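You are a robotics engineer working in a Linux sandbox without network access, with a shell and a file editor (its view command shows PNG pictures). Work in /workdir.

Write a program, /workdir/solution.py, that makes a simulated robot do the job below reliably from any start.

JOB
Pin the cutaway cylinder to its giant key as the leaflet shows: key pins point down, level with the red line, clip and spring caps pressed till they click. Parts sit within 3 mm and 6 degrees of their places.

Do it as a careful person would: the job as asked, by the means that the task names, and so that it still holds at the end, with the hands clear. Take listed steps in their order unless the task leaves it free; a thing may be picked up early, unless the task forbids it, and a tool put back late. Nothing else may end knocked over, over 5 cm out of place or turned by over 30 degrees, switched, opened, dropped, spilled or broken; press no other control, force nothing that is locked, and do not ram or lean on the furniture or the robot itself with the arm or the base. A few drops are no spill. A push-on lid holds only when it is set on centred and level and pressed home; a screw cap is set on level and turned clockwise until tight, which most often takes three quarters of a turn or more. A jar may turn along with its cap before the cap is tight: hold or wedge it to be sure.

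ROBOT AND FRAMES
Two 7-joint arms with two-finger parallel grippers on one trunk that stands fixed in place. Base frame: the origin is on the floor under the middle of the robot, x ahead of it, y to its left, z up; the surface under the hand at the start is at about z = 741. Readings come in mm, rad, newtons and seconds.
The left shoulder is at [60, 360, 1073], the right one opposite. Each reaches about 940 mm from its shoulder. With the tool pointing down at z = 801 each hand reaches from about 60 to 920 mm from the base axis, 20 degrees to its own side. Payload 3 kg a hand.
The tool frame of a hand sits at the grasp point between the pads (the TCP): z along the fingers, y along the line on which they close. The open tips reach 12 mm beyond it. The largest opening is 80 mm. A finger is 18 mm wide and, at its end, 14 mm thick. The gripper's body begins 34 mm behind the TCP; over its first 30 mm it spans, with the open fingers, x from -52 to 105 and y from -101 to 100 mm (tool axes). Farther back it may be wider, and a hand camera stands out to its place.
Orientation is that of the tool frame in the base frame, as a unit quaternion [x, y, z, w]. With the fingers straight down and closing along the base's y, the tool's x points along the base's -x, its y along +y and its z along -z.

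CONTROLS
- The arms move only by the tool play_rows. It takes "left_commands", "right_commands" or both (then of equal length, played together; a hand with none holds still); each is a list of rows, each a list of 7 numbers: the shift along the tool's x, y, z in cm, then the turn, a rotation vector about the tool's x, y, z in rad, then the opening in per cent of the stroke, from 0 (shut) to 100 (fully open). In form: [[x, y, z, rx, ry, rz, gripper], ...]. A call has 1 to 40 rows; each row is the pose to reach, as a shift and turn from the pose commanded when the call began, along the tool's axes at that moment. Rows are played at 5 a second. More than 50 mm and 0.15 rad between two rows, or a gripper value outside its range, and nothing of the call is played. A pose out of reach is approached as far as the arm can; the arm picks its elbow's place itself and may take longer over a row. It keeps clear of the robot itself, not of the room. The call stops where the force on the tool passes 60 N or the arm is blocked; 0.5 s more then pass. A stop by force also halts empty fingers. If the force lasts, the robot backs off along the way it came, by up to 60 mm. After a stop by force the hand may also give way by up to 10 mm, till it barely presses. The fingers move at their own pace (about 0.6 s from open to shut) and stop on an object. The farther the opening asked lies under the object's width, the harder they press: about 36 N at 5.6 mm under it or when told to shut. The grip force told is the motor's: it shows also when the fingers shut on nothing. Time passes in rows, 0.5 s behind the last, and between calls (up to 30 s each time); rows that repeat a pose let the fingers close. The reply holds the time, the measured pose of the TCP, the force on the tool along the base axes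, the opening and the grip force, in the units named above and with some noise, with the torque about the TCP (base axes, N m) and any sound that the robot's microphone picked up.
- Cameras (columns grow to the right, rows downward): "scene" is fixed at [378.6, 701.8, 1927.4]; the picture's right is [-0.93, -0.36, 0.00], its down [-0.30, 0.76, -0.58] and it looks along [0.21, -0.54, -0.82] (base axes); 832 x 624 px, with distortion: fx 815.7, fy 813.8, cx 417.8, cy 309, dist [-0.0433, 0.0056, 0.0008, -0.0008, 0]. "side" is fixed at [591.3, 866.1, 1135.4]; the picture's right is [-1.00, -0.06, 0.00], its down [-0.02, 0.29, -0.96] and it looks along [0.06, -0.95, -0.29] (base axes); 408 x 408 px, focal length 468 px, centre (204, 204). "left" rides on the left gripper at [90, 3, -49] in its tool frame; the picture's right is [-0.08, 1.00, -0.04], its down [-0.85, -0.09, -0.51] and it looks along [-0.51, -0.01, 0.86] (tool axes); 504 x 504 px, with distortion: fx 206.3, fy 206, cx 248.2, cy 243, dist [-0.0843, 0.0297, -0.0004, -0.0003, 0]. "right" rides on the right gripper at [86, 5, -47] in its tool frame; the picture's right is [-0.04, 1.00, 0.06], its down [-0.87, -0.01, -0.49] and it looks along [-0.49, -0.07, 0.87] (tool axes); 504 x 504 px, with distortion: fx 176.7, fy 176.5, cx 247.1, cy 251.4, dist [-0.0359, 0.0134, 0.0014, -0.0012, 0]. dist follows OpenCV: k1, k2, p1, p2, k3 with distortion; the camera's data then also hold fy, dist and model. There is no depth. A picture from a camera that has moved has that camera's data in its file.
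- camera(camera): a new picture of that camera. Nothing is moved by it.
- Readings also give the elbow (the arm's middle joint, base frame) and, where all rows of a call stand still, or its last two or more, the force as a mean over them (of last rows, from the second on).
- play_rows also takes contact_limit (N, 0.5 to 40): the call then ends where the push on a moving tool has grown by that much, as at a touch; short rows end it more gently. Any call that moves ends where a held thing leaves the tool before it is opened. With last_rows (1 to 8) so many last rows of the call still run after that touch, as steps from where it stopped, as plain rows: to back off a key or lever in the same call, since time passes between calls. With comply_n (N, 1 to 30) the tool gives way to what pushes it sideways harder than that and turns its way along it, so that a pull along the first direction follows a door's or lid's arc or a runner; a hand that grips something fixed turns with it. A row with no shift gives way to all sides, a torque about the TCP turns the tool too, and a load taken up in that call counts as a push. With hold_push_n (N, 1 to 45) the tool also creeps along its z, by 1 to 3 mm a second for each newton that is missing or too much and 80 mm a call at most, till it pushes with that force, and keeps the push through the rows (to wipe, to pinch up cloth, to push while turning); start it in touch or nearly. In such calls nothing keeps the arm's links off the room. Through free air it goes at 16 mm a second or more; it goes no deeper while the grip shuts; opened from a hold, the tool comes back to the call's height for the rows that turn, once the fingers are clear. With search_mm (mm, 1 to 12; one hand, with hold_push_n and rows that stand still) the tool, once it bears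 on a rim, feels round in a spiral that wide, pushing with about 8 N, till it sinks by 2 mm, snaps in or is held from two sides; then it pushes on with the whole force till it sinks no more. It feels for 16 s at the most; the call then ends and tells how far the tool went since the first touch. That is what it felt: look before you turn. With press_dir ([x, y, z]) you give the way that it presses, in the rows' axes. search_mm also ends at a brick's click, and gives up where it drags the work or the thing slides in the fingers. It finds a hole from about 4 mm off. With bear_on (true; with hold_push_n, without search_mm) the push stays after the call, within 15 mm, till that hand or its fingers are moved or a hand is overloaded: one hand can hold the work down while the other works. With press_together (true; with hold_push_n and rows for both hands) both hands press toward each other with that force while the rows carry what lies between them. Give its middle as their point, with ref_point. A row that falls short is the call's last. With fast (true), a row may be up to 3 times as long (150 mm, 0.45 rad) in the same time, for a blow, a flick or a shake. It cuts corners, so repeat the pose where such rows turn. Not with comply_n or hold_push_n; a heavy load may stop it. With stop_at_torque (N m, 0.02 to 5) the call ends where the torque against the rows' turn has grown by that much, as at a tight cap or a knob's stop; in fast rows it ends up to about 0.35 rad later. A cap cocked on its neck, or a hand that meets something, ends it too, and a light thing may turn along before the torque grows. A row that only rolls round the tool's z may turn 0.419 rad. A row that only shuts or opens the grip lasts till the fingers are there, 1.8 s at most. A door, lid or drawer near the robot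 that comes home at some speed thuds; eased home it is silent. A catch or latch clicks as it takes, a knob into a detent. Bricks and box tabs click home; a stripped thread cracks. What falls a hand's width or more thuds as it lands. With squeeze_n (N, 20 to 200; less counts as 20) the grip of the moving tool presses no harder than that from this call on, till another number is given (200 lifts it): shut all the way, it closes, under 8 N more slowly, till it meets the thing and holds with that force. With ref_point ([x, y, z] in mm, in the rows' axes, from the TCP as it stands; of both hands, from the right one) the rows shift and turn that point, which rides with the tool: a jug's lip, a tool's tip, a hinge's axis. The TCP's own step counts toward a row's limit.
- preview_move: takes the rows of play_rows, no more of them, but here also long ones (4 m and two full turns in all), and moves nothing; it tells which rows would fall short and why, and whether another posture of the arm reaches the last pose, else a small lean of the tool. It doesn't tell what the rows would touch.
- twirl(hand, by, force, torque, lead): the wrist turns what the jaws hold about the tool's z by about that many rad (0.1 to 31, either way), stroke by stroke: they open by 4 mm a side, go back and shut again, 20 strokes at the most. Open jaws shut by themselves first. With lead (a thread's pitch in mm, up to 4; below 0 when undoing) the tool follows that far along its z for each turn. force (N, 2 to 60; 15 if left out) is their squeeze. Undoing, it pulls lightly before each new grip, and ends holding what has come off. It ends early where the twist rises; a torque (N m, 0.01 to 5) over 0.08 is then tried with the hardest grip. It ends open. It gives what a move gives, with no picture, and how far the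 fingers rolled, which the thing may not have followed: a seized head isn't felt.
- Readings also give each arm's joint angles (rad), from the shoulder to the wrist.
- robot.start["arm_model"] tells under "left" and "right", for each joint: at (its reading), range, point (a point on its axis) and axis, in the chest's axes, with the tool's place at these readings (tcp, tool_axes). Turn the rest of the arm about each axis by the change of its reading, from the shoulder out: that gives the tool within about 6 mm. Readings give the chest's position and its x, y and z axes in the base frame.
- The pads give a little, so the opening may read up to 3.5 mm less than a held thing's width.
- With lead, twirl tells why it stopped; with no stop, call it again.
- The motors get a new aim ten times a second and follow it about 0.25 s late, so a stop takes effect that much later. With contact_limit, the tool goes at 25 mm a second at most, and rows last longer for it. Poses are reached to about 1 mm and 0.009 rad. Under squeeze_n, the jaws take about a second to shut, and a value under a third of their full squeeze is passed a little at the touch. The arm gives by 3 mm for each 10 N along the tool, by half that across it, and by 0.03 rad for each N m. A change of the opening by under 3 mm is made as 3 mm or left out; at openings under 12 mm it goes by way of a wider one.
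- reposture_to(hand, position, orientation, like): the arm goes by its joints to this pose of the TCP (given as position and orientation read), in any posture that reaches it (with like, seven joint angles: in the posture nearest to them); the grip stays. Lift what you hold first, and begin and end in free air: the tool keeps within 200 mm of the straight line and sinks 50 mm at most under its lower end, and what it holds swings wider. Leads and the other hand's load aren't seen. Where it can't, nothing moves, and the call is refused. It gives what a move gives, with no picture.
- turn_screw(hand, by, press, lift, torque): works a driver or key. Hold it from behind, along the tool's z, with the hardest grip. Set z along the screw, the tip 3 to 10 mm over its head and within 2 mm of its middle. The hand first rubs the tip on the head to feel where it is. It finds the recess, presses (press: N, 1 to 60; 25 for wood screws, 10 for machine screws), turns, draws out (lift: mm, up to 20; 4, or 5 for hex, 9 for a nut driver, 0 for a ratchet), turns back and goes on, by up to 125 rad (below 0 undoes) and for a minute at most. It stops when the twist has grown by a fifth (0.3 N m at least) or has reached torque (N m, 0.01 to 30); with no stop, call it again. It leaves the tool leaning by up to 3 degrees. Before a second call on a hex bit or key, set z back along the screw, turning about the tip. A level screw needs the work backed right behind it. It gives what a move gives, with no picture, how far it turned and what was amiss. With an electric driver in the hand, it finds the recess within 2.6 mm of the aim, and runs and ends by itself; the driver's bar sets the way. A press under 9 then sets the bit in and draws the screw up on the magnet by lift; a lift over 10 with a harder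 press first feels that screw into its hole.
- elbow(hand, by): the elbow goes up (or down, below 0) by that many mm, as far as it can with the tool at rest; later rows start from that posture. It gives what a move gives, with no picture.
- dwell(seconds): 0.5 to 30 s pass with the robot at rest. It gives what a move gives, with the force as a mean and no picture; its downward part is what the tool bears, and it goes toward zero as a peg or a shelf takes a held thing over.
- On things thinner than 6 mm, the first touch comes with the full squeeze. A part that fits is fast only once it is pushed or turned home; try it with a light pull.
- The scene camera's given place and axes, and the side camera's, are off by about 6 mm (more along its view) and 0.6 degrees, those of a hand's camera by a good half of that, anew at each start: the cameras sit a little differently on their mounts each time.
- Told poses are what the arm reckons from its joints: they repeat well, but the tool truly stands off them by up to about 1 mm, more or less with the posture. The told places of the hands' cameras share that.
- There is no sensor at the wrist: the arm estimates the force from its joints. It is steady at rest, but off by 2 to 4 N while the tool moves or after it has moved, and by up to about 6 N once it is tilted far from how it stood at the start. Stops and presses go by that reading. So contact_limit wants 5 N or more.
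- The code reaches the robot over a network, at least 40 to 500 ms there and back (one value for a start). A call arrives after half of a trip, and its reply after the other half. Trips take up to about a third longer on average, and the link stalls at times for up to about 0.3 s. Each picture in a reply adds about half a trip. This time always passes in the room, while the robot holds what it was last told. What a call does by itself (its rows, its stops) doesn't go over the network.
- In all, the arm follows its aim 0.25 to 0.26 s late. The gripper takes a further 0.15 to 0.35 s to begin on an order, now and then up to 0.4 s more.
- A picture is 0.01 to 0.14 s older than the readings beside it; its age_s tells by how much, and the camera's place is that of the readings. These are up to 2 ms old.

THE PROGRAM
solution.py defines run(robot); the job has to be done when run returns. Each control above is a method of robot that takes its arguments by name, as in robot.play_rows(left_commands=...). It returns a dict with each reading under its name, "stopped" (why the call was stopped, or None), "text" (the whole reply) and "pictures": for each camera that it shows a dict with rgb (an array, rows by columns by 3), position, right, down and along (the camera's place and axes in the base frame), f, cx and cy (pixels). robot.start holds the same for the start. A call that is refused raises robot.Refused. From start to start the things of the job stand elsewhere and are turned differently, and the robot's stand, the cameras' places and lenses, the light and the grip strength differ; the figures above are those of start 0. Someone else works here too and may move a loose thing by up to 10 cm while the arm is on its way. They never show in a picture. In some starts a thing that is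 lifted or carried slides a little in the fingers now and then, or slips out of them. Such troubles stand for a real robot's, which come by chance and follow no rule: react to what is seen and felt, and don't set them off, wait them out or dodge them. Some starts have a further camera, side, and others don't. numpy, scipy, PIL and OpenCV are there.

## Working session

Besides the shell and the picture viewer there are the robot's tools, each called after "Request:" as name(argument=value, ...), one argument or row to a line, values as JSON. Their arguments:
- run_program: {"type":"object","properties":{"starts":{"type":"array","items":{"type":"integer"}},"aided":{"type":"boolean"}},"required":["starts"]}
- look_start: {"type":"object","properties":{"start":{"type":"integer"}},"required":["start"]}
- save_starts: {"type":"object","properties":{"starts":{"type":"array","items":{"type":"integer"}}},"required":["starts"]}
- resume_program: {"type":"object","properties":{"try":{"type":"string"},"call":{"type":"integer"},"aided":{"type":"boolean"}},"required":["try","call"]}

Start 0 reads:
clock: 0.0
left_position: [538.6, 211.6, 1094.4]
left_orientation: [0.0, 1.0, 0.0, 0.0]
left_ft_force: [0.0, 0.0, 0.0]
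left_wrist_torque: [0.0, 0.0, 0.0]
left_grip_width: 80.0
left_grip_force: 0.1
left_joint angles: [0.213, -0.157, 0.084, 2.187, 0.014, 1.112, 0.29]
left_elbow: [90.0, 346.2, 1397.8]
right_position: [512.1, -246.8, 1134.4]
right_orientation: [0.0, 1.0, 0.0, 0.0]
right_ft_force: [0.0, 0.0, 0.0]
right_wrist_torque: [0.0, 0.0, 0.0]
right_grip_width: 80.0
right_grip_force: 0.0
right_joint angles: [0.11, -0.29, 0.122, 2.217, 0.037, 1.213, 0.215]
right_elbow: [47.1, -351.1, 1399.1]
chest position: [-0.1, -0.1, 1073.0]
chest axes: [[1.0, -0.0001, 0.0], [0.0001, 1.0, 0.0], [0.0, 0.0, 1.0]]
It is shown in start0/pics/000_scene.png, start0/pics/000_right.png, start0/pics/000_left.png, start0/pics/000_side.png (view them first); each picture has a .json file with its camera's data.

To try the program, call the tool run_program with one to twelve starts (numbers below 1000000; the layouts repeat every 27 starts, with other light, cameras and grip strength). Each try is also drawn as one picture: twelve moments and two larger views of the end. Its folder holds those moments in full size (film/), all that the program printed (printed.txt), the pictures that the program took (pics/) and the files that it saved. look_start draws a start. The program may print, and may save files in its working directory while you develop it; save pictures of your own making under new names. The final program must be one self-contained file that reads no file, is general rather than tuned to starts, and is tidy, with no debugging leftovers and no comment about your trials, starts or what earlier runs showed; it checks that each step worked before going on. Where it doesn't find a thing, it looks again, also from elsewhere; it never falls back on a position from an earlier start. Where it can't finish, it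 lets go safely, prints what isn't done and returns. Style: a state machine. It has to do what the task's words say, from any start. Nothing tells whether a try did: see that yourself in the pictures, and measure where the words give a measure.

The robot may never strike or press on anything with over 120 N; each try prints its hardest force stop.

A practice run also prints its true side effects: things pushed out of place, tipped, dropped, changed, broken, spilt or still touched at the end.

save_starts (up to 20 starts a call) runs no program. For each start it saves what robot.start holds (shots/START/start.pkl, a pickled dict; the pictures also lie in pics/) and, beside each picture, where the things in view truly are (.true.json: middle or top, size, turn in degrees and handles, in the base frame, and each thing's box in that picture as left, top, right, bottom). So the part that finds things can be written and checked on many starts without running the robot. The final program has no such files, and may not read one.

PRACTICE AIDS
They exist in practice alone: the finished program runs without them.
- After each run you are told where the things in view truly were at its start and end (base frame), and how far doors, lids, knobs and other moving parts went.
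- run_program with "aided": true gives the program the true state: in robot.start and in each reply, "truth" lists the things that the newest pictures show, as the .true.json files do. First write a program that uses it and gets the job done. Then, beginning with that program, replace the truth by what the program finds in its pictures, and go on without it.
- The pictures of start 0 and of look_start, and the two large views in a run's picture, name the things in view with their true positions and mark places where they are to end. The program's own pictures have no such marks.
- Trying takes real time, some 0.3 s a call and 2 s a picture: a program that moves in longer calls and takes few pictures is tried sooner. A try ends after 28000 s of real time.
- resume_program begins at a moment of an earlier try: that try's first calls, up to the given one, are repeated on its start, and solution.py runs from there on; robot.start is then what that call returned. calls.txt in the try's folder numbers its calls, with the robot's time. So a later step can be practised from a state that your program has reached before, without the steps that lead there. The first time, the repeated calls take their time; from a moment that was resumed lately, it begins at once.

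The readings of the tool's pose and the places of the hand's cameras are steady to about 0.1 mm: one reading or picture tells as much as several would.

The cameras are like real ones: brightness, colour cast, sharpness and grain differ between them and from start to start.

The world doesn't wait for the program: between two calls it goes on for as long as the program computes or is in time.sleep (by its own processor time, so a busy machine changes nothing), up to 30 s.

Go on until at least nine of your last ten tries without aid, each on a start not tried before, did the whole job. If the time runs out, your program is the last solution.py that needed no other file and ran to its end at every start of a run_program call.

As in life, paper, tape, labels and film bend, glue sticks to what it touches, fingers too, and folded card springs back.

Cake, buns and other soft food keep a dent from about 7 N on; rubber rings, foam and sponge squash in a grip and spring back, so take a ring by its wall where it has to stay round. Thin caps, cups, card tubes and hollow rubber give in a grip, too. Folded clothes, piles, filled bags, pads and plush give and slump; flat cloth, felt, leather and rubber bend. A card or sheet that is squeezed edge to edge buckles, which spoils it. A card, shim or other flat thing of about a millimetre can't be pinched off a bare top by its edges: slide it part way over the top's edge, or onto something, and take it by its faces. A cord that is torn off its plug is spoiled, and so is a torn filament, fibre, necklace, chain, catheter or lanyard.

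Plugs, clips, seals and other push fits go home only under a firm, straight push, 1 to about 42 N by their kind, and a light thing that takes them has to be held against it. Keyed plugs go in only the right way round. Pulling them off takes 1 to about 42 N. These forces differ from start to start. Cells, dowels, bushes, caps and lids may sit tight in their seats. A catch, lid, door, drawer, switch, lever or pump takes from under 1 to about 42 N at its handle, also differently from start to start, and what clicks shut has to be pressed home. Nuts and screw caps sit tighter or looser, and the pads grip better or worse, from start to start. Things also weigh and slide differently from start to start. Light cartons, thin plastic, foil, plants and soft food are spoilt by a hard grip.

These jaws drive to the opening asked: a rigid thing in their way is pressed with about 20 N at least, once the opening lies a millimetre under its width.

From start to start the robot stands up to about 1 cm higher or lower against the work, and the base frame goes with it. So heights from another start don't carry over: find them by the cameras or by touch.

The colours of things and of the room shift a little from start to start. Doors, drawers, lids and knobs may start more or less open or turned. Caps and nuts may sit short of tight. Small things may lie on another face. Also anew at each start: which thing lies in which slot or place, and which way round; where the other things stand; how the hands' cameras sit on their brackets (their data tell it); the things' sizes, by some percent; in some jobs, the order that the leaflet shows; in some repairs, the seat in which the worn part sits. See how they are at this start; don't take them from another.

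```bash
cd /workdir && ls -laR . | head -50 && cat start0/pics/*.json
```

```text
.:
total 16
drwxr-xr-x  4 agent agent 4096 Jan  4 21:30 .
drwxr-xr-x 22 root  root  4096 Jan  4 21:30 ..
drwxr-xr-x  2 agent agent 4096 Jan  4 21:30 pics
drwxr-xr-x  3 agent agent 4096 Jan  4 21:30 start0

./pics:
total 8
drwxr-xr-x 2 agent agent 4096 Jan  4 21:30 .
drwxr-xr-x 4 agent agent 4096 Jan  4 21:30 ..

./start0:
total 12
drwxr-xr-x 3 agent agent 4096 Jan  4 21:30 .
drwxr-xr-x 4 agent agent 4096 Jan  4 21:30 ..
drwxr-xr-x 2 agent agent 4096 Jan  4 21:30 pics

./start0/pics:
total 1692
drwxr-xr-x 2 agent agent   4096 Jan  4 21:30 .
drwxr-xr-x 3 agent agent   4096 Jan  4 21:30 ..
-rw-r--r-- 1 agent agent    274 Jan  1  1970 000_left.json
-rw-r--r-- 1 agent agent 369488 Jan  1  1970 000_left.png
-rw-r--r-- 1 agent agent    278 Jan  1  1970 000_right.json
-rw-r--r-- 1 agent agent 291473 Jan  1  1970 000_right.png
-rw-r--r-- 1 agent agent    275 Jan  1  1970 000_scene.json
-rw-r--r-- 1 agent agent 754834 Jan  1  1970 000_scene.png
-rw-r--r-- 1 agent agent    195 Jan  1  1970 000_side.json
-rw-r--r-- 1 agent agent 282606 Jan  1  1970 000_side.png
{"position": [448.4, 214.3, 1142.9], "right": [0.0817, 0.996, 0.0378], "down": [0.854, -0.0895, 0.5123], "along": [0.5136, -0.0096, -0.858], "f": 206.3, "cx": 248.2, "cy": 243.0, "fy": 206.0, "dist": [-0.0843, 0.0297, -0.0004, -0.0003, 0], "model": "radial", "age_s": 0.078}{"position": [426.7, -240.6, 1181.6], "right": [0.0414, 0.9976, -0.0567], "down": [0.8721, -0.0084, 0.4891], "along": [0.4874, -0.0697, -0.8703], "f": 176.7, "cx": 247.1, "cy": 251.4, "fy": 176.5, "dist": [-0.0359, 0.0134, 0.0014, -0.0012, 0], "model": "radial", "age_s": 0.087}{"position": [378.6, 701.8, 1927.4], "right": [-0.9319, -0.3626, 0.0], "down": [-0.2959, 0.7605, -0.5781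], "along": [0.2096, -0.5387, -0.816], "f": 815.7, "cx": 417.8, "cy": 309.0, "fy": 813.8, "dist": [-0.0433, 0.0056, 0.0008, -0.0008, 0], "model": "radial", "age_s": 0.085}{"position": [591.3, 866.1, 1135.4], "right": [-0.998, -0.0639, 0.0], "down": [-0.0188, 0.2935, -0.9558], "along": [0.061, -0.9538, -0.2941], "f": 467.8, "cx": 204.0, "cy": 204.0, "age_s": 0.073}
```

View /workdir/start0/pics/000_scene.png

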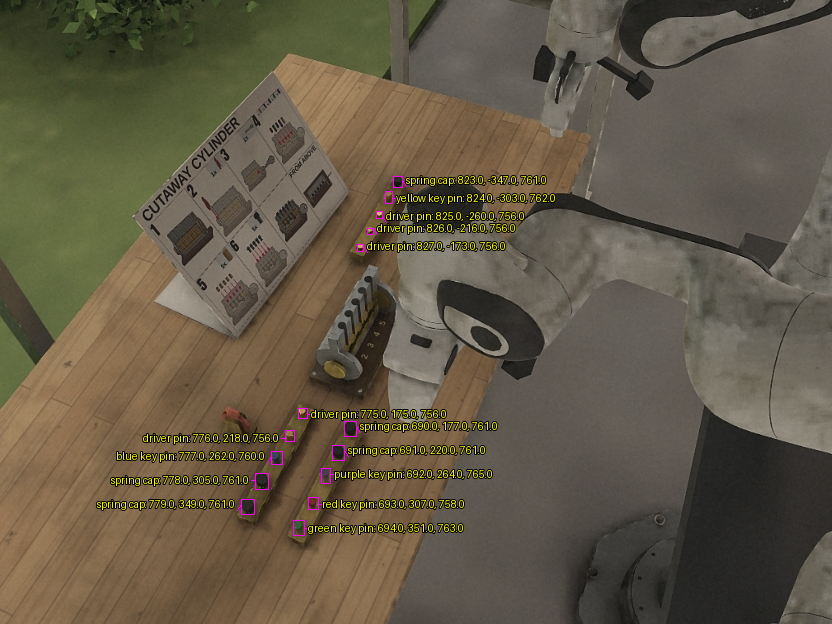

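View /workdir/start0/pics/000_right.png

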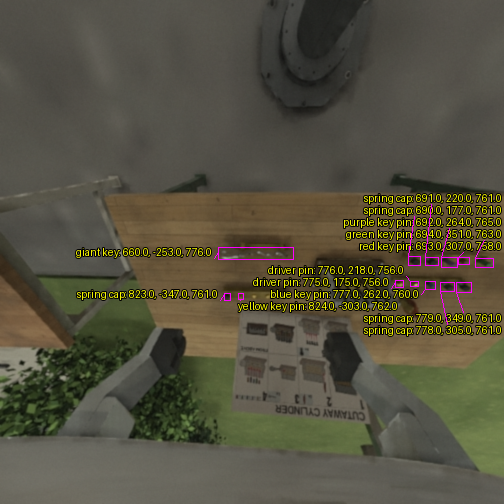

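View /workdir/start0/pics/000_left.png

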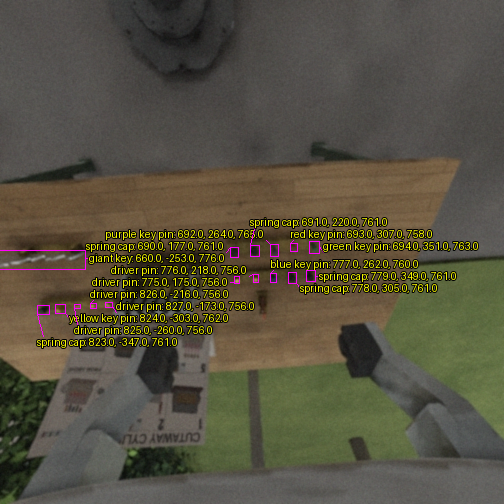

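View /workdir/start0/pics/000_side.png

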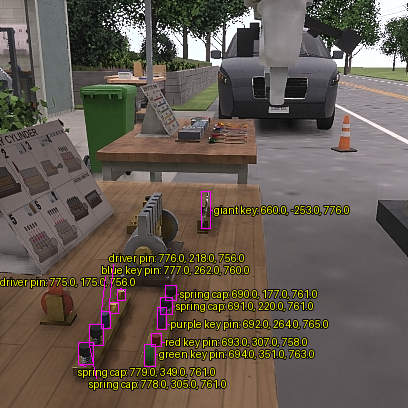

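Request:
save_starts(
  starts=[0,1,2,3,4,5,6,7,8,9,10,11,12,13],
)

```text
shots/0: start.pkl, pics/000_scene.true.json, pics/000_right.true.json, pics/000_left.true.json, pics/000_side.true.json
shots/1: start.pkl, pics/000_scene.true.json, pics/000_right.true.json, pics/000_left.true.json, pics/000_side.true.json
shots/2: start.pkl, pics/000_scene.true.json, pics/000_right.true.json, pics/000_left.true.json, pics/000_side.true.json
shots/3: start.pkl, pics/000_scene.true.json, pics/000_right.true.json, pics/000_left.true.json, pics/000_side.true.json
shots/4: start.pkl, pics/000_scene.true.json, pics/000_right.true.json, pics/000_left.true.json, pics/000_side.true.json
shots/5: start.pkl, pics/000_scene.true.json, pics/000_right.true.json, pics/000_left.true.json, pics/000_side.true.json
shots/6: start.pkl, pics/000_scene.true.json, pics/000_right.true.json, pics/000_left.true.json, pics/000_side.true.json
shots/7: start.pkl, pics/000_scene.true.json, pics/000_right.true.json, pics/000_left.true.json, pics/000_side.true.json
shots/8: start.pkl, pics/000_scene.true.json, pics/000_right.true.json, pics/000_left.true.json, pics/000_side.true.json
shots/9: start.pkl, pics/000_scene.true.json, pics/000_right.true.json, pics/000_left.true.json, pics/000_side.true.json
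shots/10: start.pkl, pics/000_scene.true.json, pics/000_right.true.json, pics/000_left.true.json, pics/000_side.true.json
shots/11: start.pkl, pics/000_scene.true.json, pics/000_right.true.json, pics/000_left.true.json, pics/000_side.true.json
shots/12: start.pkl, pics/000_scene.true.json, pics/000_right.true.json, pics/000_left.true.json, pics/000_side.true.json
shots/13: start.pkl, pics/000_scene.true.json, pics/000_right.true.json, pics/000_left.true.json, pics/000_side.true.json
```

```bash
cd /workdir && ls -R shots | head -40; cat shots/0/pics/*scene*.true.json; nproc; free -g; python3 -V; pip list 2>/dev/null
```

```text
shots:
0
1
10
11
12
13
2
3
4
5
6
7
8
9

shots/0:
pics
start.pkl

shots/0/pics:
000_left.json
000_left.png
000_left.true.json
000_right.json
000_right.png
000_right.true.json
000_scene.json
000_scene.png
000_scene.true.json
000_side.json
000_side.png
000_side.true.json

shots/1:
pics
start.pkl

shots/1/pics:
000_left.json
{"time_s": 0.0, "things": [{"name": "giant key", "centre": [660.0, -253.0, 776.0], "size": [199.0, 5.0, 54.0], "yaw": -91.0, "tilt": 0, "foot_top_z": [749.0, 803.0]}, {"name": "red key pin", "centre": [693.0, 307.0, 758.0], "size": [13.0, 13.0, 26.0], "yaw": -91.0, "tilt": 0, "foot_top_z": [745.0, 771.0], "box": [308, 497, 318, 509]}, {"name": "driver pin", "centre": [826.0, -216.0, 756.0], "size": [13.0, 13.0, 23.0], "yaw": -91.0, "tilt": 0, "foot_top_z": [745.0, 767.0], "box": [367, 228, 373, 234]}, {"name": "green key pin", "centre": [694.0, 351.0, 763.0], "size": [13.0, 13.0, 38.0], "yaw": -91.0, "tilt": 0, "foot_top_z": [745.0, 782.0], "box": [293, 520, 304, 535]}, {"name": "driver pin", "centre": [775.0, 175.0, 756.0], "size": [13.0, 13.0, 23.0], "yaw": -91.0, "tilt": 0, "foot_top_z": [745.0, 767.0], "box": [298, 408, 307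, 418]}, {"name": "blue key pin", "centre": [777.0, 262.0, 760.0], "size": [13.0, 13.0, 30.0], "yaw": -91.0, "tilt": 0, "foot_top_z": [745.0, 775.0], "box": [271, 451, 282, 464]}, {"name": "driver pin", "centre": [827.0, -173.0, 756.0], "size": [13.0, 13.0, 23.0], "yaw": -91.0, "tilt": 0, "foot_top_z": [745.0, 767.0], "box": [357, 244, 363, 251]}, {"name": "purple key pin", "centre": [692.0, 264.0, 765.0], "size": [13.0, 13.0, 41.0], "yaw": -91.0, "tilt": 0, "foot_top_z": [745.0, 786.0], "box": [321, 468, 330, 483]}, {"name": "driver pin", "centre": [776.0, 218.0, 756.0], "size": [13.0, 13.0, 23.0], "yaw": -91.0, "tilt": 0, "foot_top_z": [745.0, 767.0], "box": [285, 430, 294, 441]}, {"name": "yellow key pin", "centre": [824.0, -303.0, 762.0], "size": [13.0, 13.0, 34.0], "yaw": -91.0, "tilt": 0, "foot_top_z": [745.0, 778.0], "box": [385, 191, 392, 203]}, {"name": "driver pin", "centre": [825.0, -260.0, 756.0], "size": [13.0, 13.0, 23.0], "yaw": -91.0, "tilt": 0, "foot_top_z": [745.0, 767.0], "box": [376, 211, 382, 218]}, {"name": "spring cap", "centre": [690.0, 177.0, 761.0], "size": [18.0, 18.0, 34.0], "yaw": -91.0, "tilt": 0, "foot_top_z": [745.0, 778.0], "box": [344, 421, 356, 436]}, {"name": "spring cap", "centre": [779.0, 349.0, 761.0], "size": [18.0, 18.0, 34.0], "yaw": -91.0, "tilt": 0, "foot_top_z": [745.0, 778.0], "box": [241, 499, 254, 514]}, {"name": "spring cap", "centre": [778.0, 305.0, 761.0], "size": [18.0, 18.0, 34.0], "yaw": -91.0, "tilt": 0, "foot_top_z": [745.0, 778.0], "box": [255, 473, 268, 489]}, {"name": "spring cap", "centre": [691.0, 220.0, 761.0], "size": [18.0, 18.0, 34.0], "yaw": -91.0, "tilt": 0, "foot_top_z": [745.0, 778.0], "box": [332, 445, 344, 460]}, {"name": "spring cap", "centre": [823.0, -347.0, 761.0], "size": [18.0, 18.0, 34.0], "yaw":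 -91.0, "tilt": 0, "foot_top_z": [745.0, 778.0], "box": [393, 176, 402, 187]}]}2
               total        used        free      shared  buff/cache   available
Mem:               3           0           3           0           0           3
Swap:              0           0           0
Python 3.13.15
```

```bash
cd /workdir && mkdir -p v && python3 -c "
from PIL import Image
im=Image.open('shots/0/pics/000_scene.png').crop((120,60,370,350)).resize((1250,1450),Image.LANCZOS); im.save('v/a.png')
W=Image.new('RGB',(832*2,624*2))
for i in range(4): W.paste(Image.open(f'shots/{i+1}/pics/000_scene.png'),(832*(i%2),624*(i//2)))
W.save('v/b.png')
"
```

```text
(no output)
```

View /workdir/v/a.png

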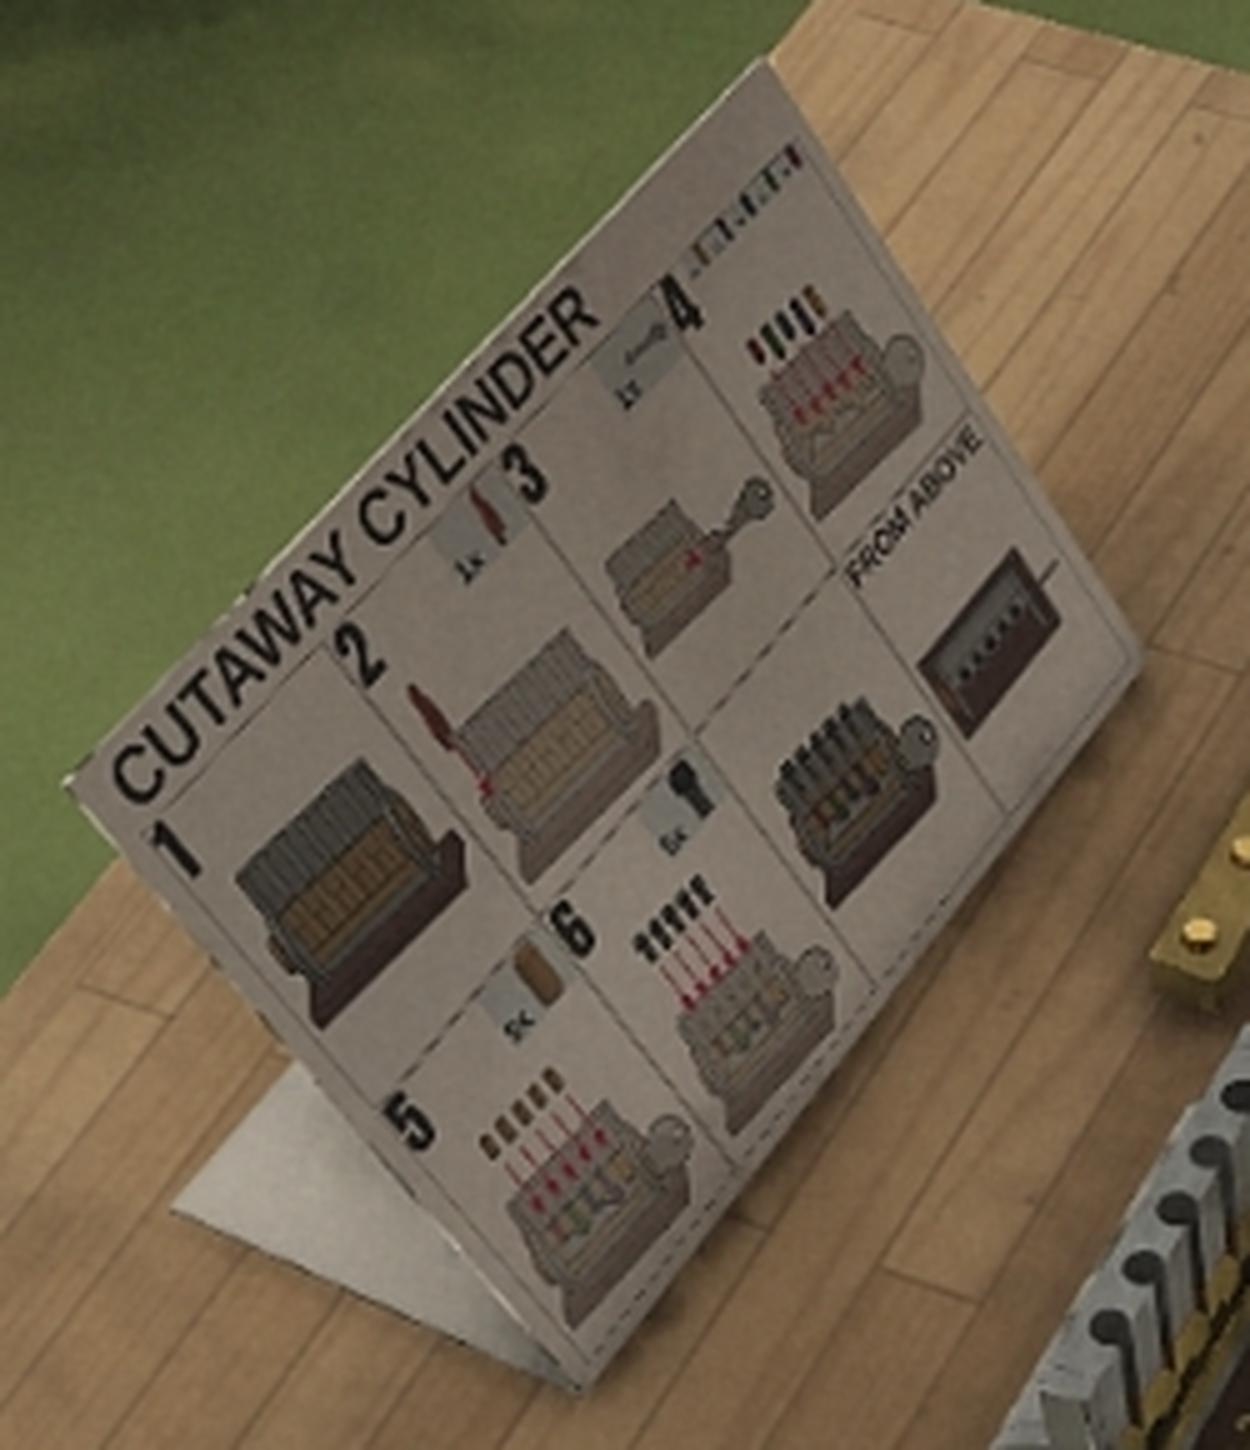

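View /workdir/v/b.png

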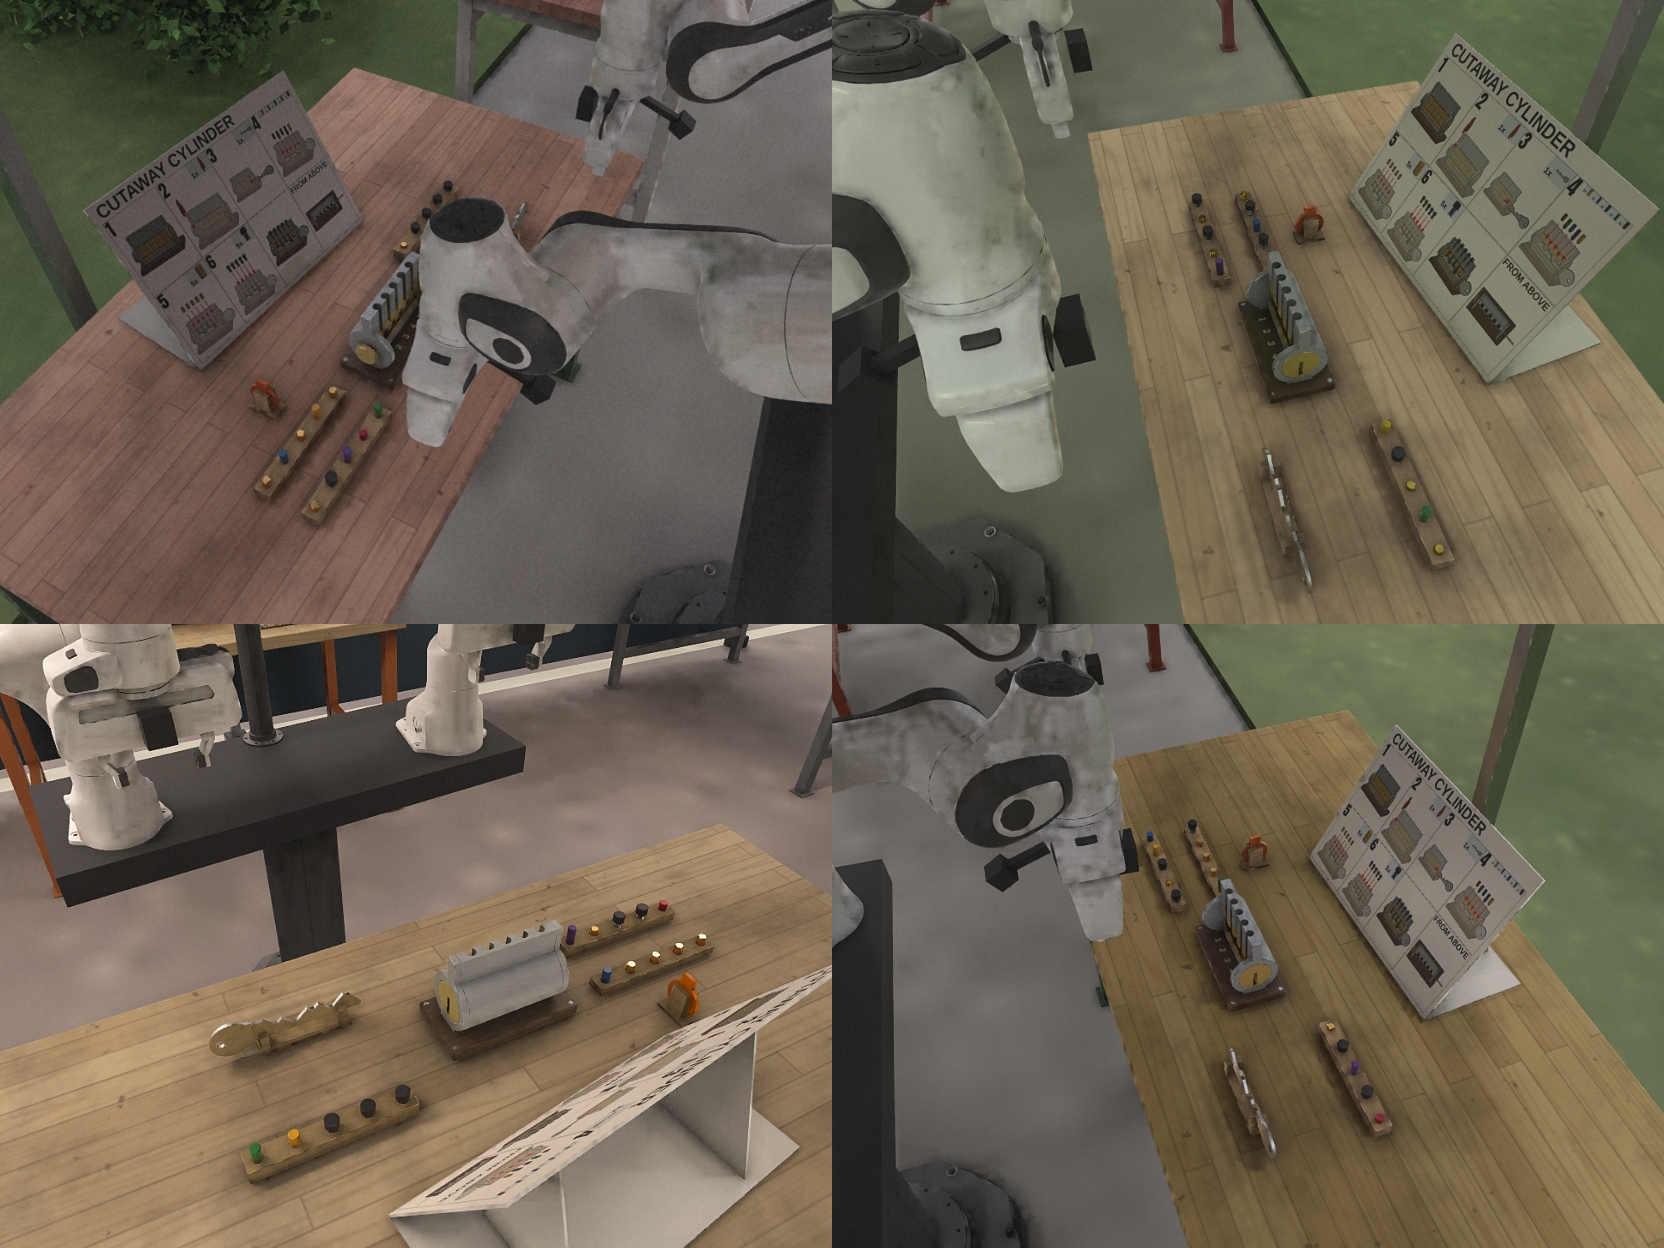

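Request:
save_starts(
  starts=[14,15,16,17,18,19,20,21,22,23,24,25,26,27,28,54],
)

```text
shots/14: start.pkl, pics/000_scene.true.json, pics/000_right.true.json, pics/000_left.true.json, pics/000_side.true.json
shots/15: start.pkl, pics/000_scene.true.json, pics/000_right.true.json, pics/000_left.true.json, pics/000_side.true.json
shots/16: start.pkl, pics/000_scene.true.json, pics/000_right.true.json, pics/000_left.true.json, pics/000_side.true.json
shots/17: start.pkl, pics/000_scene.true.json, pics/000_right.true.json, pics/000_left.true.json, pics/000_side.true.json
shots/18: start.pkl, pics/000_scene.true.json, pics/000_right.true.json, pics/000_left.true.json, pics/000_side.true.json
shots/19: start.pkl, pics/000_scene.true.json, pics/000_right.true.json, pics/000_left.true.json, pics/000_side.true.json
shots/20: start.pkl, pics/000_scene.true.json, pics/000_right.true.json, pics/000_left.true.json, pics/000_side.true.json
shots/21: start.pkl, pics/000_scene.true.json, pics/000_right.true.json, pics/000_left.true.json, pics/000_side.true.json
shots/22: start.pkl, pics/000_scene.true.json, pics/000_right.true.json, pics/000_left.true.json, pics/000_side.true.json
shots/23: start.pkl, pics/000_scene.true.json, pics/000_right.true.json, pics/000_left.true.json, pics/000_side.true.json
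shots/24: start.pkl, pics/000_scene.true.json, pics/000_right.true.json, pics/000_left.true.json, pics/000_side.true.json
shots/25: start.pkl, pics/000_scene.true.json, pics/000_right.true.json, pics/000_left.true.json, pics/000_side.true.json
shots/26: start.pkl, pics/000_scene.true.json, pics/000_right.true.json, pics/000_left.true.json, pics/000_side.true.json
shots/27: start.pkl, pics/000_scene.true.json, pics/000_right.true.json, pics/000_left.true.json, pics/000_side.true.json
shots/28: start.pkl, pics/000_scene.true.json, pics/000_right.true.json, pics/000_left.true.json, pics/000_side.true.json
shots/54: start.pkl, pics/000_scene.true.json, pics/000_right.true.json, pics/000_left.true.json, pics/000_side.true.json
```

```bash
cd /workdir && cat > /tmp/a.py <<'E'
import pickle, json, glob
import numpy as np
from PIL import Image
for s in list(range(29))+[54]:
    seen={}
    for f in glob.glob(f'shots/{s}/pics/*.true.json'):
        for t in json.load(open(f))['things']:
            seen[(t['name'],tuple(t.get('centre',[])))]=t
    d=pickle.load(open(f'shots/{s}/start.pkl','rb'))
    P=d['pictures']
    o=[(t['name'],t['centre'],t['size'],t['yaw']) for t in seen.values() if 'pin' not in t['name'] and 'cap' not in t['name']]
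    c=np.array([t['centre'] for t in seen.values() if 'pin' in t['name'] or 'cap' in t['name']])
    print(s,len(seen),'side' in P,P['scene']['position'].round(),P['scene']['f'],P['left']['f'],P['right']['f'],o,c.min(0)[:2],c.max(0)[:2], set(t['tilt'] for t in seen.values()))
E
python3 /tmp/a.py
```

```text
0 16 True [ 379.  702. 1927.] 815.7 206.3 176.7 [('giant key', [660.0, -253.0, 776.0], [199.0, 5.0, 54.0], -91.0)] [ 690. -347.] [827. 351.] {0}
1 16 True [ 388.  734. 1824.] 807.6 185.6 227.7 [('giant key', [671.0, -296.0, 773.0], [206.0, 5.0, 55.0], -95.0)] [ 729. -403.] [843. 307.] {0}
2 16 True [ 527. -618. 1567.] 691.6 219.1 188.2 [('giant key', [657.0, -284.0, 777.0], [197.0, 5.0, 53.0], -92.0)] [ 691. -379.] [824. 318.] {0}
3 16 True [1291. -432. 1461.] 703.9 239.6 229.6 [('giant key', [683.0, -277.0, 774.0], [202.0, 5.0, 54.0], -94.0)] [ 730. -379.] [853. 326.] {0}
4 16 True [ 511. -796. 1813.] 823.8 236.7 279.5 [('giant key', [689.0, -214.0, 775.0], [195.0, 5.0, 53.0], -86.0)] [ 666. -291.] [860. 394.] {0}
5 16 True [ 737.  698. 1522.] 668.0 249.6 223.0 [('giant key', [680.0, -291.0, 767.0], [196.0, 5.0, 53.0], -93.0)] [ 719. -387.] [848. 310.] {0}
6 16 True [ 446.  465. 1630.] 703.3 207.5 179.9 [('giant key', [675.0, -299.0, 778.0], [195.0, 5.0, 52.0], -93.0)] [ 721. -397.] [845. 301.] {0}
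7 16 True [1304.  -59. 1577.] 750.8 212.3 265.8 [('giant key', [679.0, -243.0, 780.0], [195.0, 5.0, 53.0], -89.0)] [ 689. -329.] [846. 361.] {0}
8 16 True [1288.   58. 1602.] 714.6 238.0 194.7 [('giant key', [682.0, -216.0, 782.0], [203.0, 5.0, 54.0], -88.0)] [ 677. -300.] [851. 394.] {0}
9 16 True [ 538.  512. 1658.] 636.1 203.5 195.3 [('giant key', [677.0, -207.0, 775.0], [198.0, 5.0, 53.0], -88.0)] [ 676. -291.] [845. 400.] {0}
10 16 True [ 532. -532. 1657.] 695.0 266.0 221.5 [('giant key', [649.0, -295.0, 782.0], [199.0, 5.0, 53.0], -95.0)] [ 703. -398.] [820. 306.] {0}
11 16 True [ 592.  592. 1619.] 729.8 212.4 224.3 [('giant key', [684.0, -254.0, 774.0], [202.0, 5.0, 54.0], -92.0)] [ 715. -350.] [851. 351.] {0}
12 16 True [ 482.  957. 1553.] 832.1 280.3 240.5 [('giant key', [660.0, -326.0, 774.0], [201.0, 5.0, 54.0], -96.0)] [ 721. -432.] [832. 274.] {0}
13 16 True [1052.  971. 1580.] 823.8 200.1 199.7 [('giant key', [668.0, -281.0, 784.0], [205.0, 5.0, 55.0], -91.0)] [ 696. -376.] [835. 326.] {0}
14 16 True [1037.  802. 1767.] 848.8 202.6 204.8 [('giant key', [644.0, -294.0, 771.0], [208.0, 5.0, 56.0], -95.0)] [ 700. -401.] [816. 311.] {0}
15 16 True [ 579.  651. 1515.] 665.9 187.3 206.6 [('giant key', [667.0, -258.0, 785.0], [205.0, 5.0, 55.0], -91.0)] [ 695. -354.] [833. 349.] {0}
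16 16 True [ 603. -628. 1607.] 609.3 221.7 188.7 [('giant key', [669.0, -305.0, 771.0], [201.0, 5.0, 54.0], -95.0)] [ 729. -411.] [841. 295.] {0}
17 16 True [ 716.  662. 1492.] 675.6 265.1 204.8 [('giant key', [674.0, -301.0, 769.0], [203.0, 5.0, 55.0], -94.0)] [ 724. -404.] [844. 303.] {0}
18 16 True [ 239.  562. 1433.] 796.6 195.3 202.3 [('giant key', [689.0, -273.0, 769.0], [197.0, 5.0, 53.0], -91.0)] [ 715. -365.] [855. 330.] {0}
19 16 True [ 197. -598. 1409.] 730.6 191.6 218.6 [('giant key', [660.0, -315.0, 768.0], [194.0, 5.0, 52.0], -96.0)] [ 724. -419.] [832. 282.] {0}
20 16 True [ 566.  693. 1477.] 642.2 228.4 209.2 [('giant key', [692.0, -241.0, 768.0], [199.0, 5.0, 54.0], -90.0)] [ 716. -332.] [858. 363.] {0}
21 16 True [ 880.  594. 1572.] 617.8 195.3 203.1 [('giant key', [673.0, -261.0, 780.0], [205.0, 5.0, 55.0], -89.0)] [ 686. -351.] [839. 348.] {0}
22 16 True [ 494.  694. 1383.] 715.4 178.6 198.9 [('giant key', [664.0, -305.0, 776.0], [200.0, 5.0, 54.0], -93.0)] [ 708. -404.] [833. 298.] {0}
23 16 True [ 238. -619. 1425.] 765.0 204.4 198.9 [('giant key', [648.0, -311.0, 778.0], [195.0, 5.0, 52.0], -95.0)] [ 705. -413.] [820. 287.] {0}
24 16 True [ 636.  700. 1424.] 685.0 176.1 180.0 [('giant key', [661.0, -299.0, 780.0], [201.0, 5.0, 54.0], -94.0)] [ 712. -401.] [832. 304.] {0}
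25 16 True [ 604.  627. 1628.] 675.2 179.5 210.8 [('giant key', [678.0, -203.0, 784.0], [197.0, 5.0, 53.0], -87.0)] [ 671. -285.] [847. 404.] {0}
26 16 True [ 607.  637. 1562.] 627.2 207.0 195.2 [('giant key', [667.0, -231.0, 767.0], [205.0, 5.0, 55.0], -90.0)] [ 685. -322.] [832. 377.] {0}
27 16 True [ 271. -642. 1387.] 775.2 198.9 180.7 [('giant key', [660.0, -253.0, 776.0], [199.0, 5.0, 54.0], -91.0)] [ 690. -347.] [827. 351.] {0}
28 16 True [1255.  -94. 1640.] 716.8 286.6 183.4 [('giant key', [671.0, -296.0, 773.0], [206.0, 5.0, 55.0], -95.0)] [ 729. -403.] [843. 307.] {0}
54 16 True [ 989. -520. 1587.] 629.1 243.9 216.5 [('giant key', [660.0, -253.0, 776.0], [199.0, 5.0, 54.0], -91.0)] [ 690. -347.] [827. 351.] {0}
```

Request:
look_start(
  start=3,
)

```text
clock: 0.0
left_position: [532.2, 138.0, 1106.4]
left_orientation: [0.0, 1.0, 0.0, -0.001]
left_ft_force: [0.0, 0.0, 0.0]
left_wrist_torque: [0.0, 0.0, 0.0]
left_grip_width: 80.0
left_grip_force: 0.1
left_joint angles: [0.346, -0.103, 0.091, 2.094, 0.01, 1.15, 0.431]
left_elbow: [104.1, 335.9, 1395.9]
right_position: [504.0, -326.3, 1067.0]
right_orientation: [0.0, 1.0, 0.0, 0.0]
right_ft_force: [0.0, 0.0, 0.0]
right_wrist_torque: [0.0, 0.0, 0.0]
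right_grip_width: 80.0
right_grip_force: 0.0
right_joint angles: [-0.01, -0.302, 0.082, 2.409, 0.028, 1.035, 0.052]
right_elbow: [45.0, -353.1, 1399.2]
chest position: [0.1, 0.1, 1073.0]
chest axes: [[1.0, 0.0001, 0.0], [-0.0001, 1.0, 0.0], [0.0, 0.0, 1.0]]
pictures: runs/003_start3/pics/000_scene.png, runs/003_start3/pics/000_right.png, runs/003_start3/pics/000_left.png, runs/003_start3/pics/000_side.png
```

View /workdir/runs/003_start3/pics/000_scene.png

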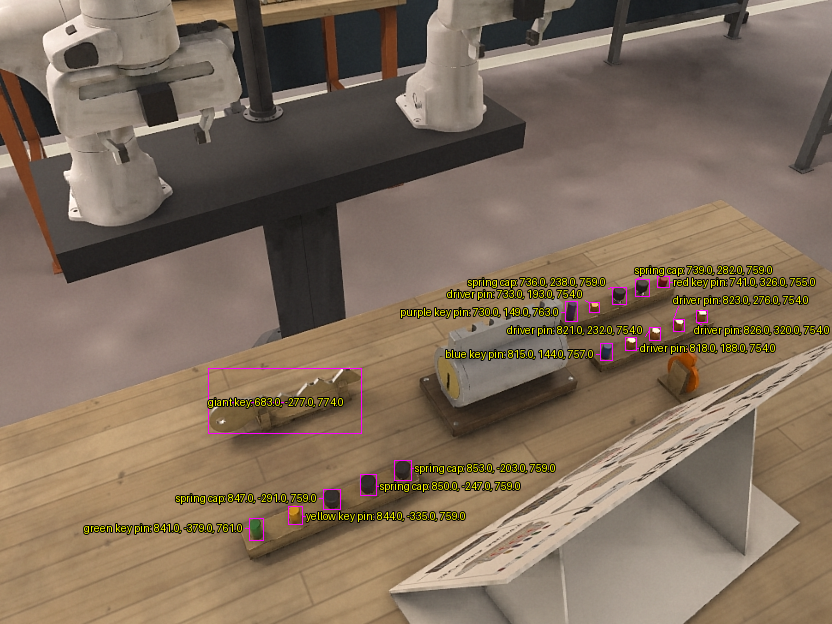

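```bash
cd /workdir && cat > /tmp/a.py <<'E'
import pickle, json, glob
import numpy as np
from PIL import Image
np.set_printoptions(precision=1,suppress=True,linewidth=200)
for s in list(range(29))+[54]:
    seen={}
    for f in glob.glob(f'shots/{s}/pics/*.true.json'):
        for t in json.load(open(f))['things']:
            seen[(t['name'],tuple(t.get('centre',[])))]=t
    T=list(seen.values())
    key=[t for t in T if t['name']=='giant key'][0]
    pins=[t for t in T if t is not key]
    c=np.array([t['centre'][:2] for t in pins])
    a=np.radians(key['yaw']+90)
    R=np.array([[np.cos(a),-np.sin(a)],[np.sin(a),np.cos(a)]])
    l=(c-key['centre'][:2])@R
    g=[l[:,1]<200,(l[:,1]>200)&(l[:,0]<65),(l[:,1]>200)&(l[:,0]>65)]
    d=np.concatenate([c[m]-c[m].mean(0) for m in g]); v=np.linalg.svd(d)[2][0]; v*=np.sign(v[1]); a=np.arctan2(-v[0],v[1])
    R=np.array([[np.cos(a),-np.sin(a)],[np.sin(a),np.cos(a)]])
    l=(c-key['centre'][:2])@R
    pitch=np.mean([np.ptp(l[m][:,1])/4 for m in g])
    names=[''.join(pins[i]['name'][0] for i in sorted(np.where(m)[0],key=lambda i:l[i,1])) for m in g]
    print(s,round(np.degrees(a),1),key['size'],round(pitch,2),[l[m].mean(0) for m in g],names,pins[0]['foot_top_z'][0],key['foot_top_z'])
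E
python3 /tmp/a.py | sed 's/array//g'; python3 -c "
from PIL import Image
W=Image.new('RGB',(416*5,312*5))
for i in range(25): W.paste(Image.open(f'shots/{i+4}/pics/000_scene.png').resize((416,312)),(416*(i%5),312*(i//5)))
W.save('v/b.png')"
```

```text
0 -1.3 [199.0, 5.0, 54.0] 43.51 [([165.1,  -3. ]), ([ 20.1, 517.4]), ([105.1, 517.4])] ['syddd', 'ssprg', 'ddbss'] 745.0 [749.0, 803.0]
1 -5.1 [206.0, 5.0, 55.0] 45.09 [([164.9,  -2.4]), ([ 20.2, 517.6]), ([105.5, 517.4])] ['ssssd', 'grpsd', 'dydbd'] 740.0 [745.0, 800.0]
2 -1.9 [197.0, 5.0, 53.0] 43.02 [([164.6,  -3.5]), ([ 20., 517.]), ([105. , 516.8])] ['dgdsy', 'pdsds', 'rsbsd'] 746.0 [750.0, 803.0]
3 -3.7 [202.0, 5.0, 54.0] 44.17 [([164.6,  -3.5]), ([ 19.7, 516.9]), ([104.7, 516.8])] ['gysss', 'pdssr', 'bdddd'] 742.0 [747.0, 801.0]
4 4.0 [195.0, 5.0, 53.0] 42.77 [([165.1,  -3.8]), ([ 19.3, 516.3]), ([104.5, 516.3])] ['rspsd', 'sdsyb', 'gddds'] 744.0 [749.0, 801.0]
5 -2.7 [196.0, 5.0, 53.0] 42.8 [([164.3,  -2.9]), ([ 18.8, 516.8]), ([103.9, 517. ])] ['sdsss', 'bspyg', 'drddd'] 737.0 [741.0, 794.0]
6 -3.4 [195.0, 5.0, 52.0] 42.74 [([165.5,  -3.3]), ([ 20.2, 516.7]), ([105.1, 516.7])] ['ssgsb', 'sryps', 'ddddd'] 748.0 [752.0, 804.0]
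7 0.9 [195.0, 5.0, 53.0] 42.76 [([165.6,  -3.1]), ([ 19.9, 516.9]), ([104.9, 517. ])] ['sbssp', 'dgsrd', 'dsydd'] 749.0 [754.0, 806.0]
8 2.6 [203.0, 5.0, 54.0] 44.38 [([165.,  -3.]), ([ 22.3, 517.5]), ([107.4, 517.1])] ['sbdrp', 'gsdds', 'ddssy'] 750.0 [755.0, 809.0]
9 2.1 [198.0, 5.0, 53.0] 43.28 [([165.2,  -3.2]), ([ 20.5, 517. ]), ([105.4, 516.9])] ['sysbp', 'gdssr', 'dddds'] 744.0 [748.0, 801.0]
10 -4.7 [199.0, 5.0, 53.0] 43.56 [([164.6,  -2.5]), ([ 19.1, 517.3]), ([104.1, 517.7])] ['pysss', 'dgbdd', 'sdsdr'] 750.0 [755.0, 808.0]
11 -1.6 [202.0, 5.0, 54.0] 44.18 [([164.7,  -2.8]), ([ 19.4, 517.1]), ([104.4, 517.1])] ['dsdsd', 'srygb', 'dsdsp'] 742.0 [747.0, 801.0]
12 -5.4 [201.0, 5.0, 54.0] 43.95 [([164.8,  -3.2]), ([ 20.5, 516.9]), ([105.5, 516.9])] ['sssss', 'gdpdb', 'dydrd'] 742.0 [747.0, 801.0]
13 -1.3 [205.0, 5.0, 55.0] 44.93 [([165.1,  -1.3]), ([ 18.5, 518.3]), ([103.5, 518.4])] ['sssrg', 'sypsd', 'ddbdd'] 752.0 [756.0, 812.0]
14 -4.8 [208.0, 5.0, 56.0] 45.58 [([164.8,  -2.6]), ([ 20.3, 517.7]), ([105.3, 517.5])] ['brpgs', 'sssys', 'ddddd'] 738.0 [743.0, 799.0]
15 -0.9 [205.0, 5.0, 55.0] 44.92 [([164.7,  -3.4]), ([ 21.5, 517.4]), ([106.6, 516.9])] ['sbsss', 'rgpys', 'ddddd'] 753.0 [758.0, 813.0]
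16 -5.4 [201.0, 5.0, 54.0] 43.94 [([165.,  -3.]), ([ 20.3, 516.9]), ([105.2, 516.9])] ['sddbp', 'dyssg', 'drdss'] 739.0 [744.0, 798.0]
17 -4.0 [203.0, 5.0, 55.0] 44.61 [([164.6,  -2.7]), ([ 20.6, 517.6]), ([105.6, 517.5])] ['pddsd', 'ydsgs', 'bssdr'] 737.0 [742.0, 797.0]
18 -0.8 [197.0, 5.0, 53.0] 43.17 [([164.7,  -3.4]), ([ 19.4, 516.5]), ([104.4, 516.6])] ['ygsdd', 'pdsss', 'bdsdr'] 738.0 [742.0, 795.0]
19 -5.8 [194.0, 5.0, 52.0] 42.55 [([164.5,  -3.1]), ([ 20.7, 517.1]), ([105.5, 517. ])] ['dbsdy', 'pdssg', 'rsdsd'] 738.0 [742.0, 794.0]
20 -0.4 [199.0, 5.0, 54.0] 43.58 [([165.4,  -3.1]), ([ 21. , 517.2]), ([106. , 517.1])] ['sssgs', 'bpsdr', 'ydddd'] 737.0 [741.0, 795.0]
21 0.6 [205.0, 5.0, 55.0] 44.92 [([164.8,  -2.2]), ([ 20. , 517.8]), ([105. , 517.9])] ['spsss', 'ygsrb', 'ddddd'] 748.0 [753.0, 808.0]
22 -3.1 [200.0, 5.0, 54.0] 43.81 [([164.8,  -2.7]), ([ 20.5, 517.3]), ([105.4, 517.1])] ['sgssb', 'dpsds', 'ryddd'] 745.0 [749.0, 803.0]
23 -5.0 [195.0, 5.0, 52.0] 42.5 [([165.3,  -3.2]), ([ 19.7, 516.7]), ([104.8, 516.7])] ['sdsds', 'gspds', 'drdyb'] 747.0 [751.0, 804.0]
24 -4.1 [201.0, 5.0, 54.0] 44.11 [([165.2,  -2.1]), ([ 19.9, 517.8]), ([104.9, 517.9])] ['sssss', 'gyprb', 'ddddd'] 748.0 [753.0, 807.0]
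25 2.6 [197.0, 5.0, 53.0] 43.21 [([165.,  -3.]), ([ 20.1, 516.8]), ([105. , 516.8])] ['srdss', 'dsgbp', 'ddsdy'] 753.0 [758.0, 811.0]
26 0.1 [205.0, 5.0, 55.0] 44.75 [([164.8,  -1.8]), ([ 18.8, 517.8]), ([103.8, 518. ])] ['dssss', 'grpbs', 'ddddy'] 735.0 [739.0, 794.0]
27 -1.3 [199.0, 5.0, 54.0] 43.51 [([165.1,  -3. ]), ([ 20.1, 517.4]), ([105.1, 517.4])] ['syddd', 'ssprg', 'ddbss'] 745.0 [749.0, 803.0]
28 -5.1 [206.0, 5.0, 55.0] 45.09 [([164.9,  -2.4]), ([ 20.2, 517.6]), ([105.5, 517.4])] ['ssssd', 'grpsd', 'dydbd'] 740.0 [745.0, 800.0]
54 -1.3 [199.0, 5.0, 54.0] 43.51 [([165.1,  -3. ]), ([ 20.1, 517.4]), ([105.1, 517.4])] ['syddd', 'ssprg', 'ddbss'] 745.0 [749.0, 803.0]
```

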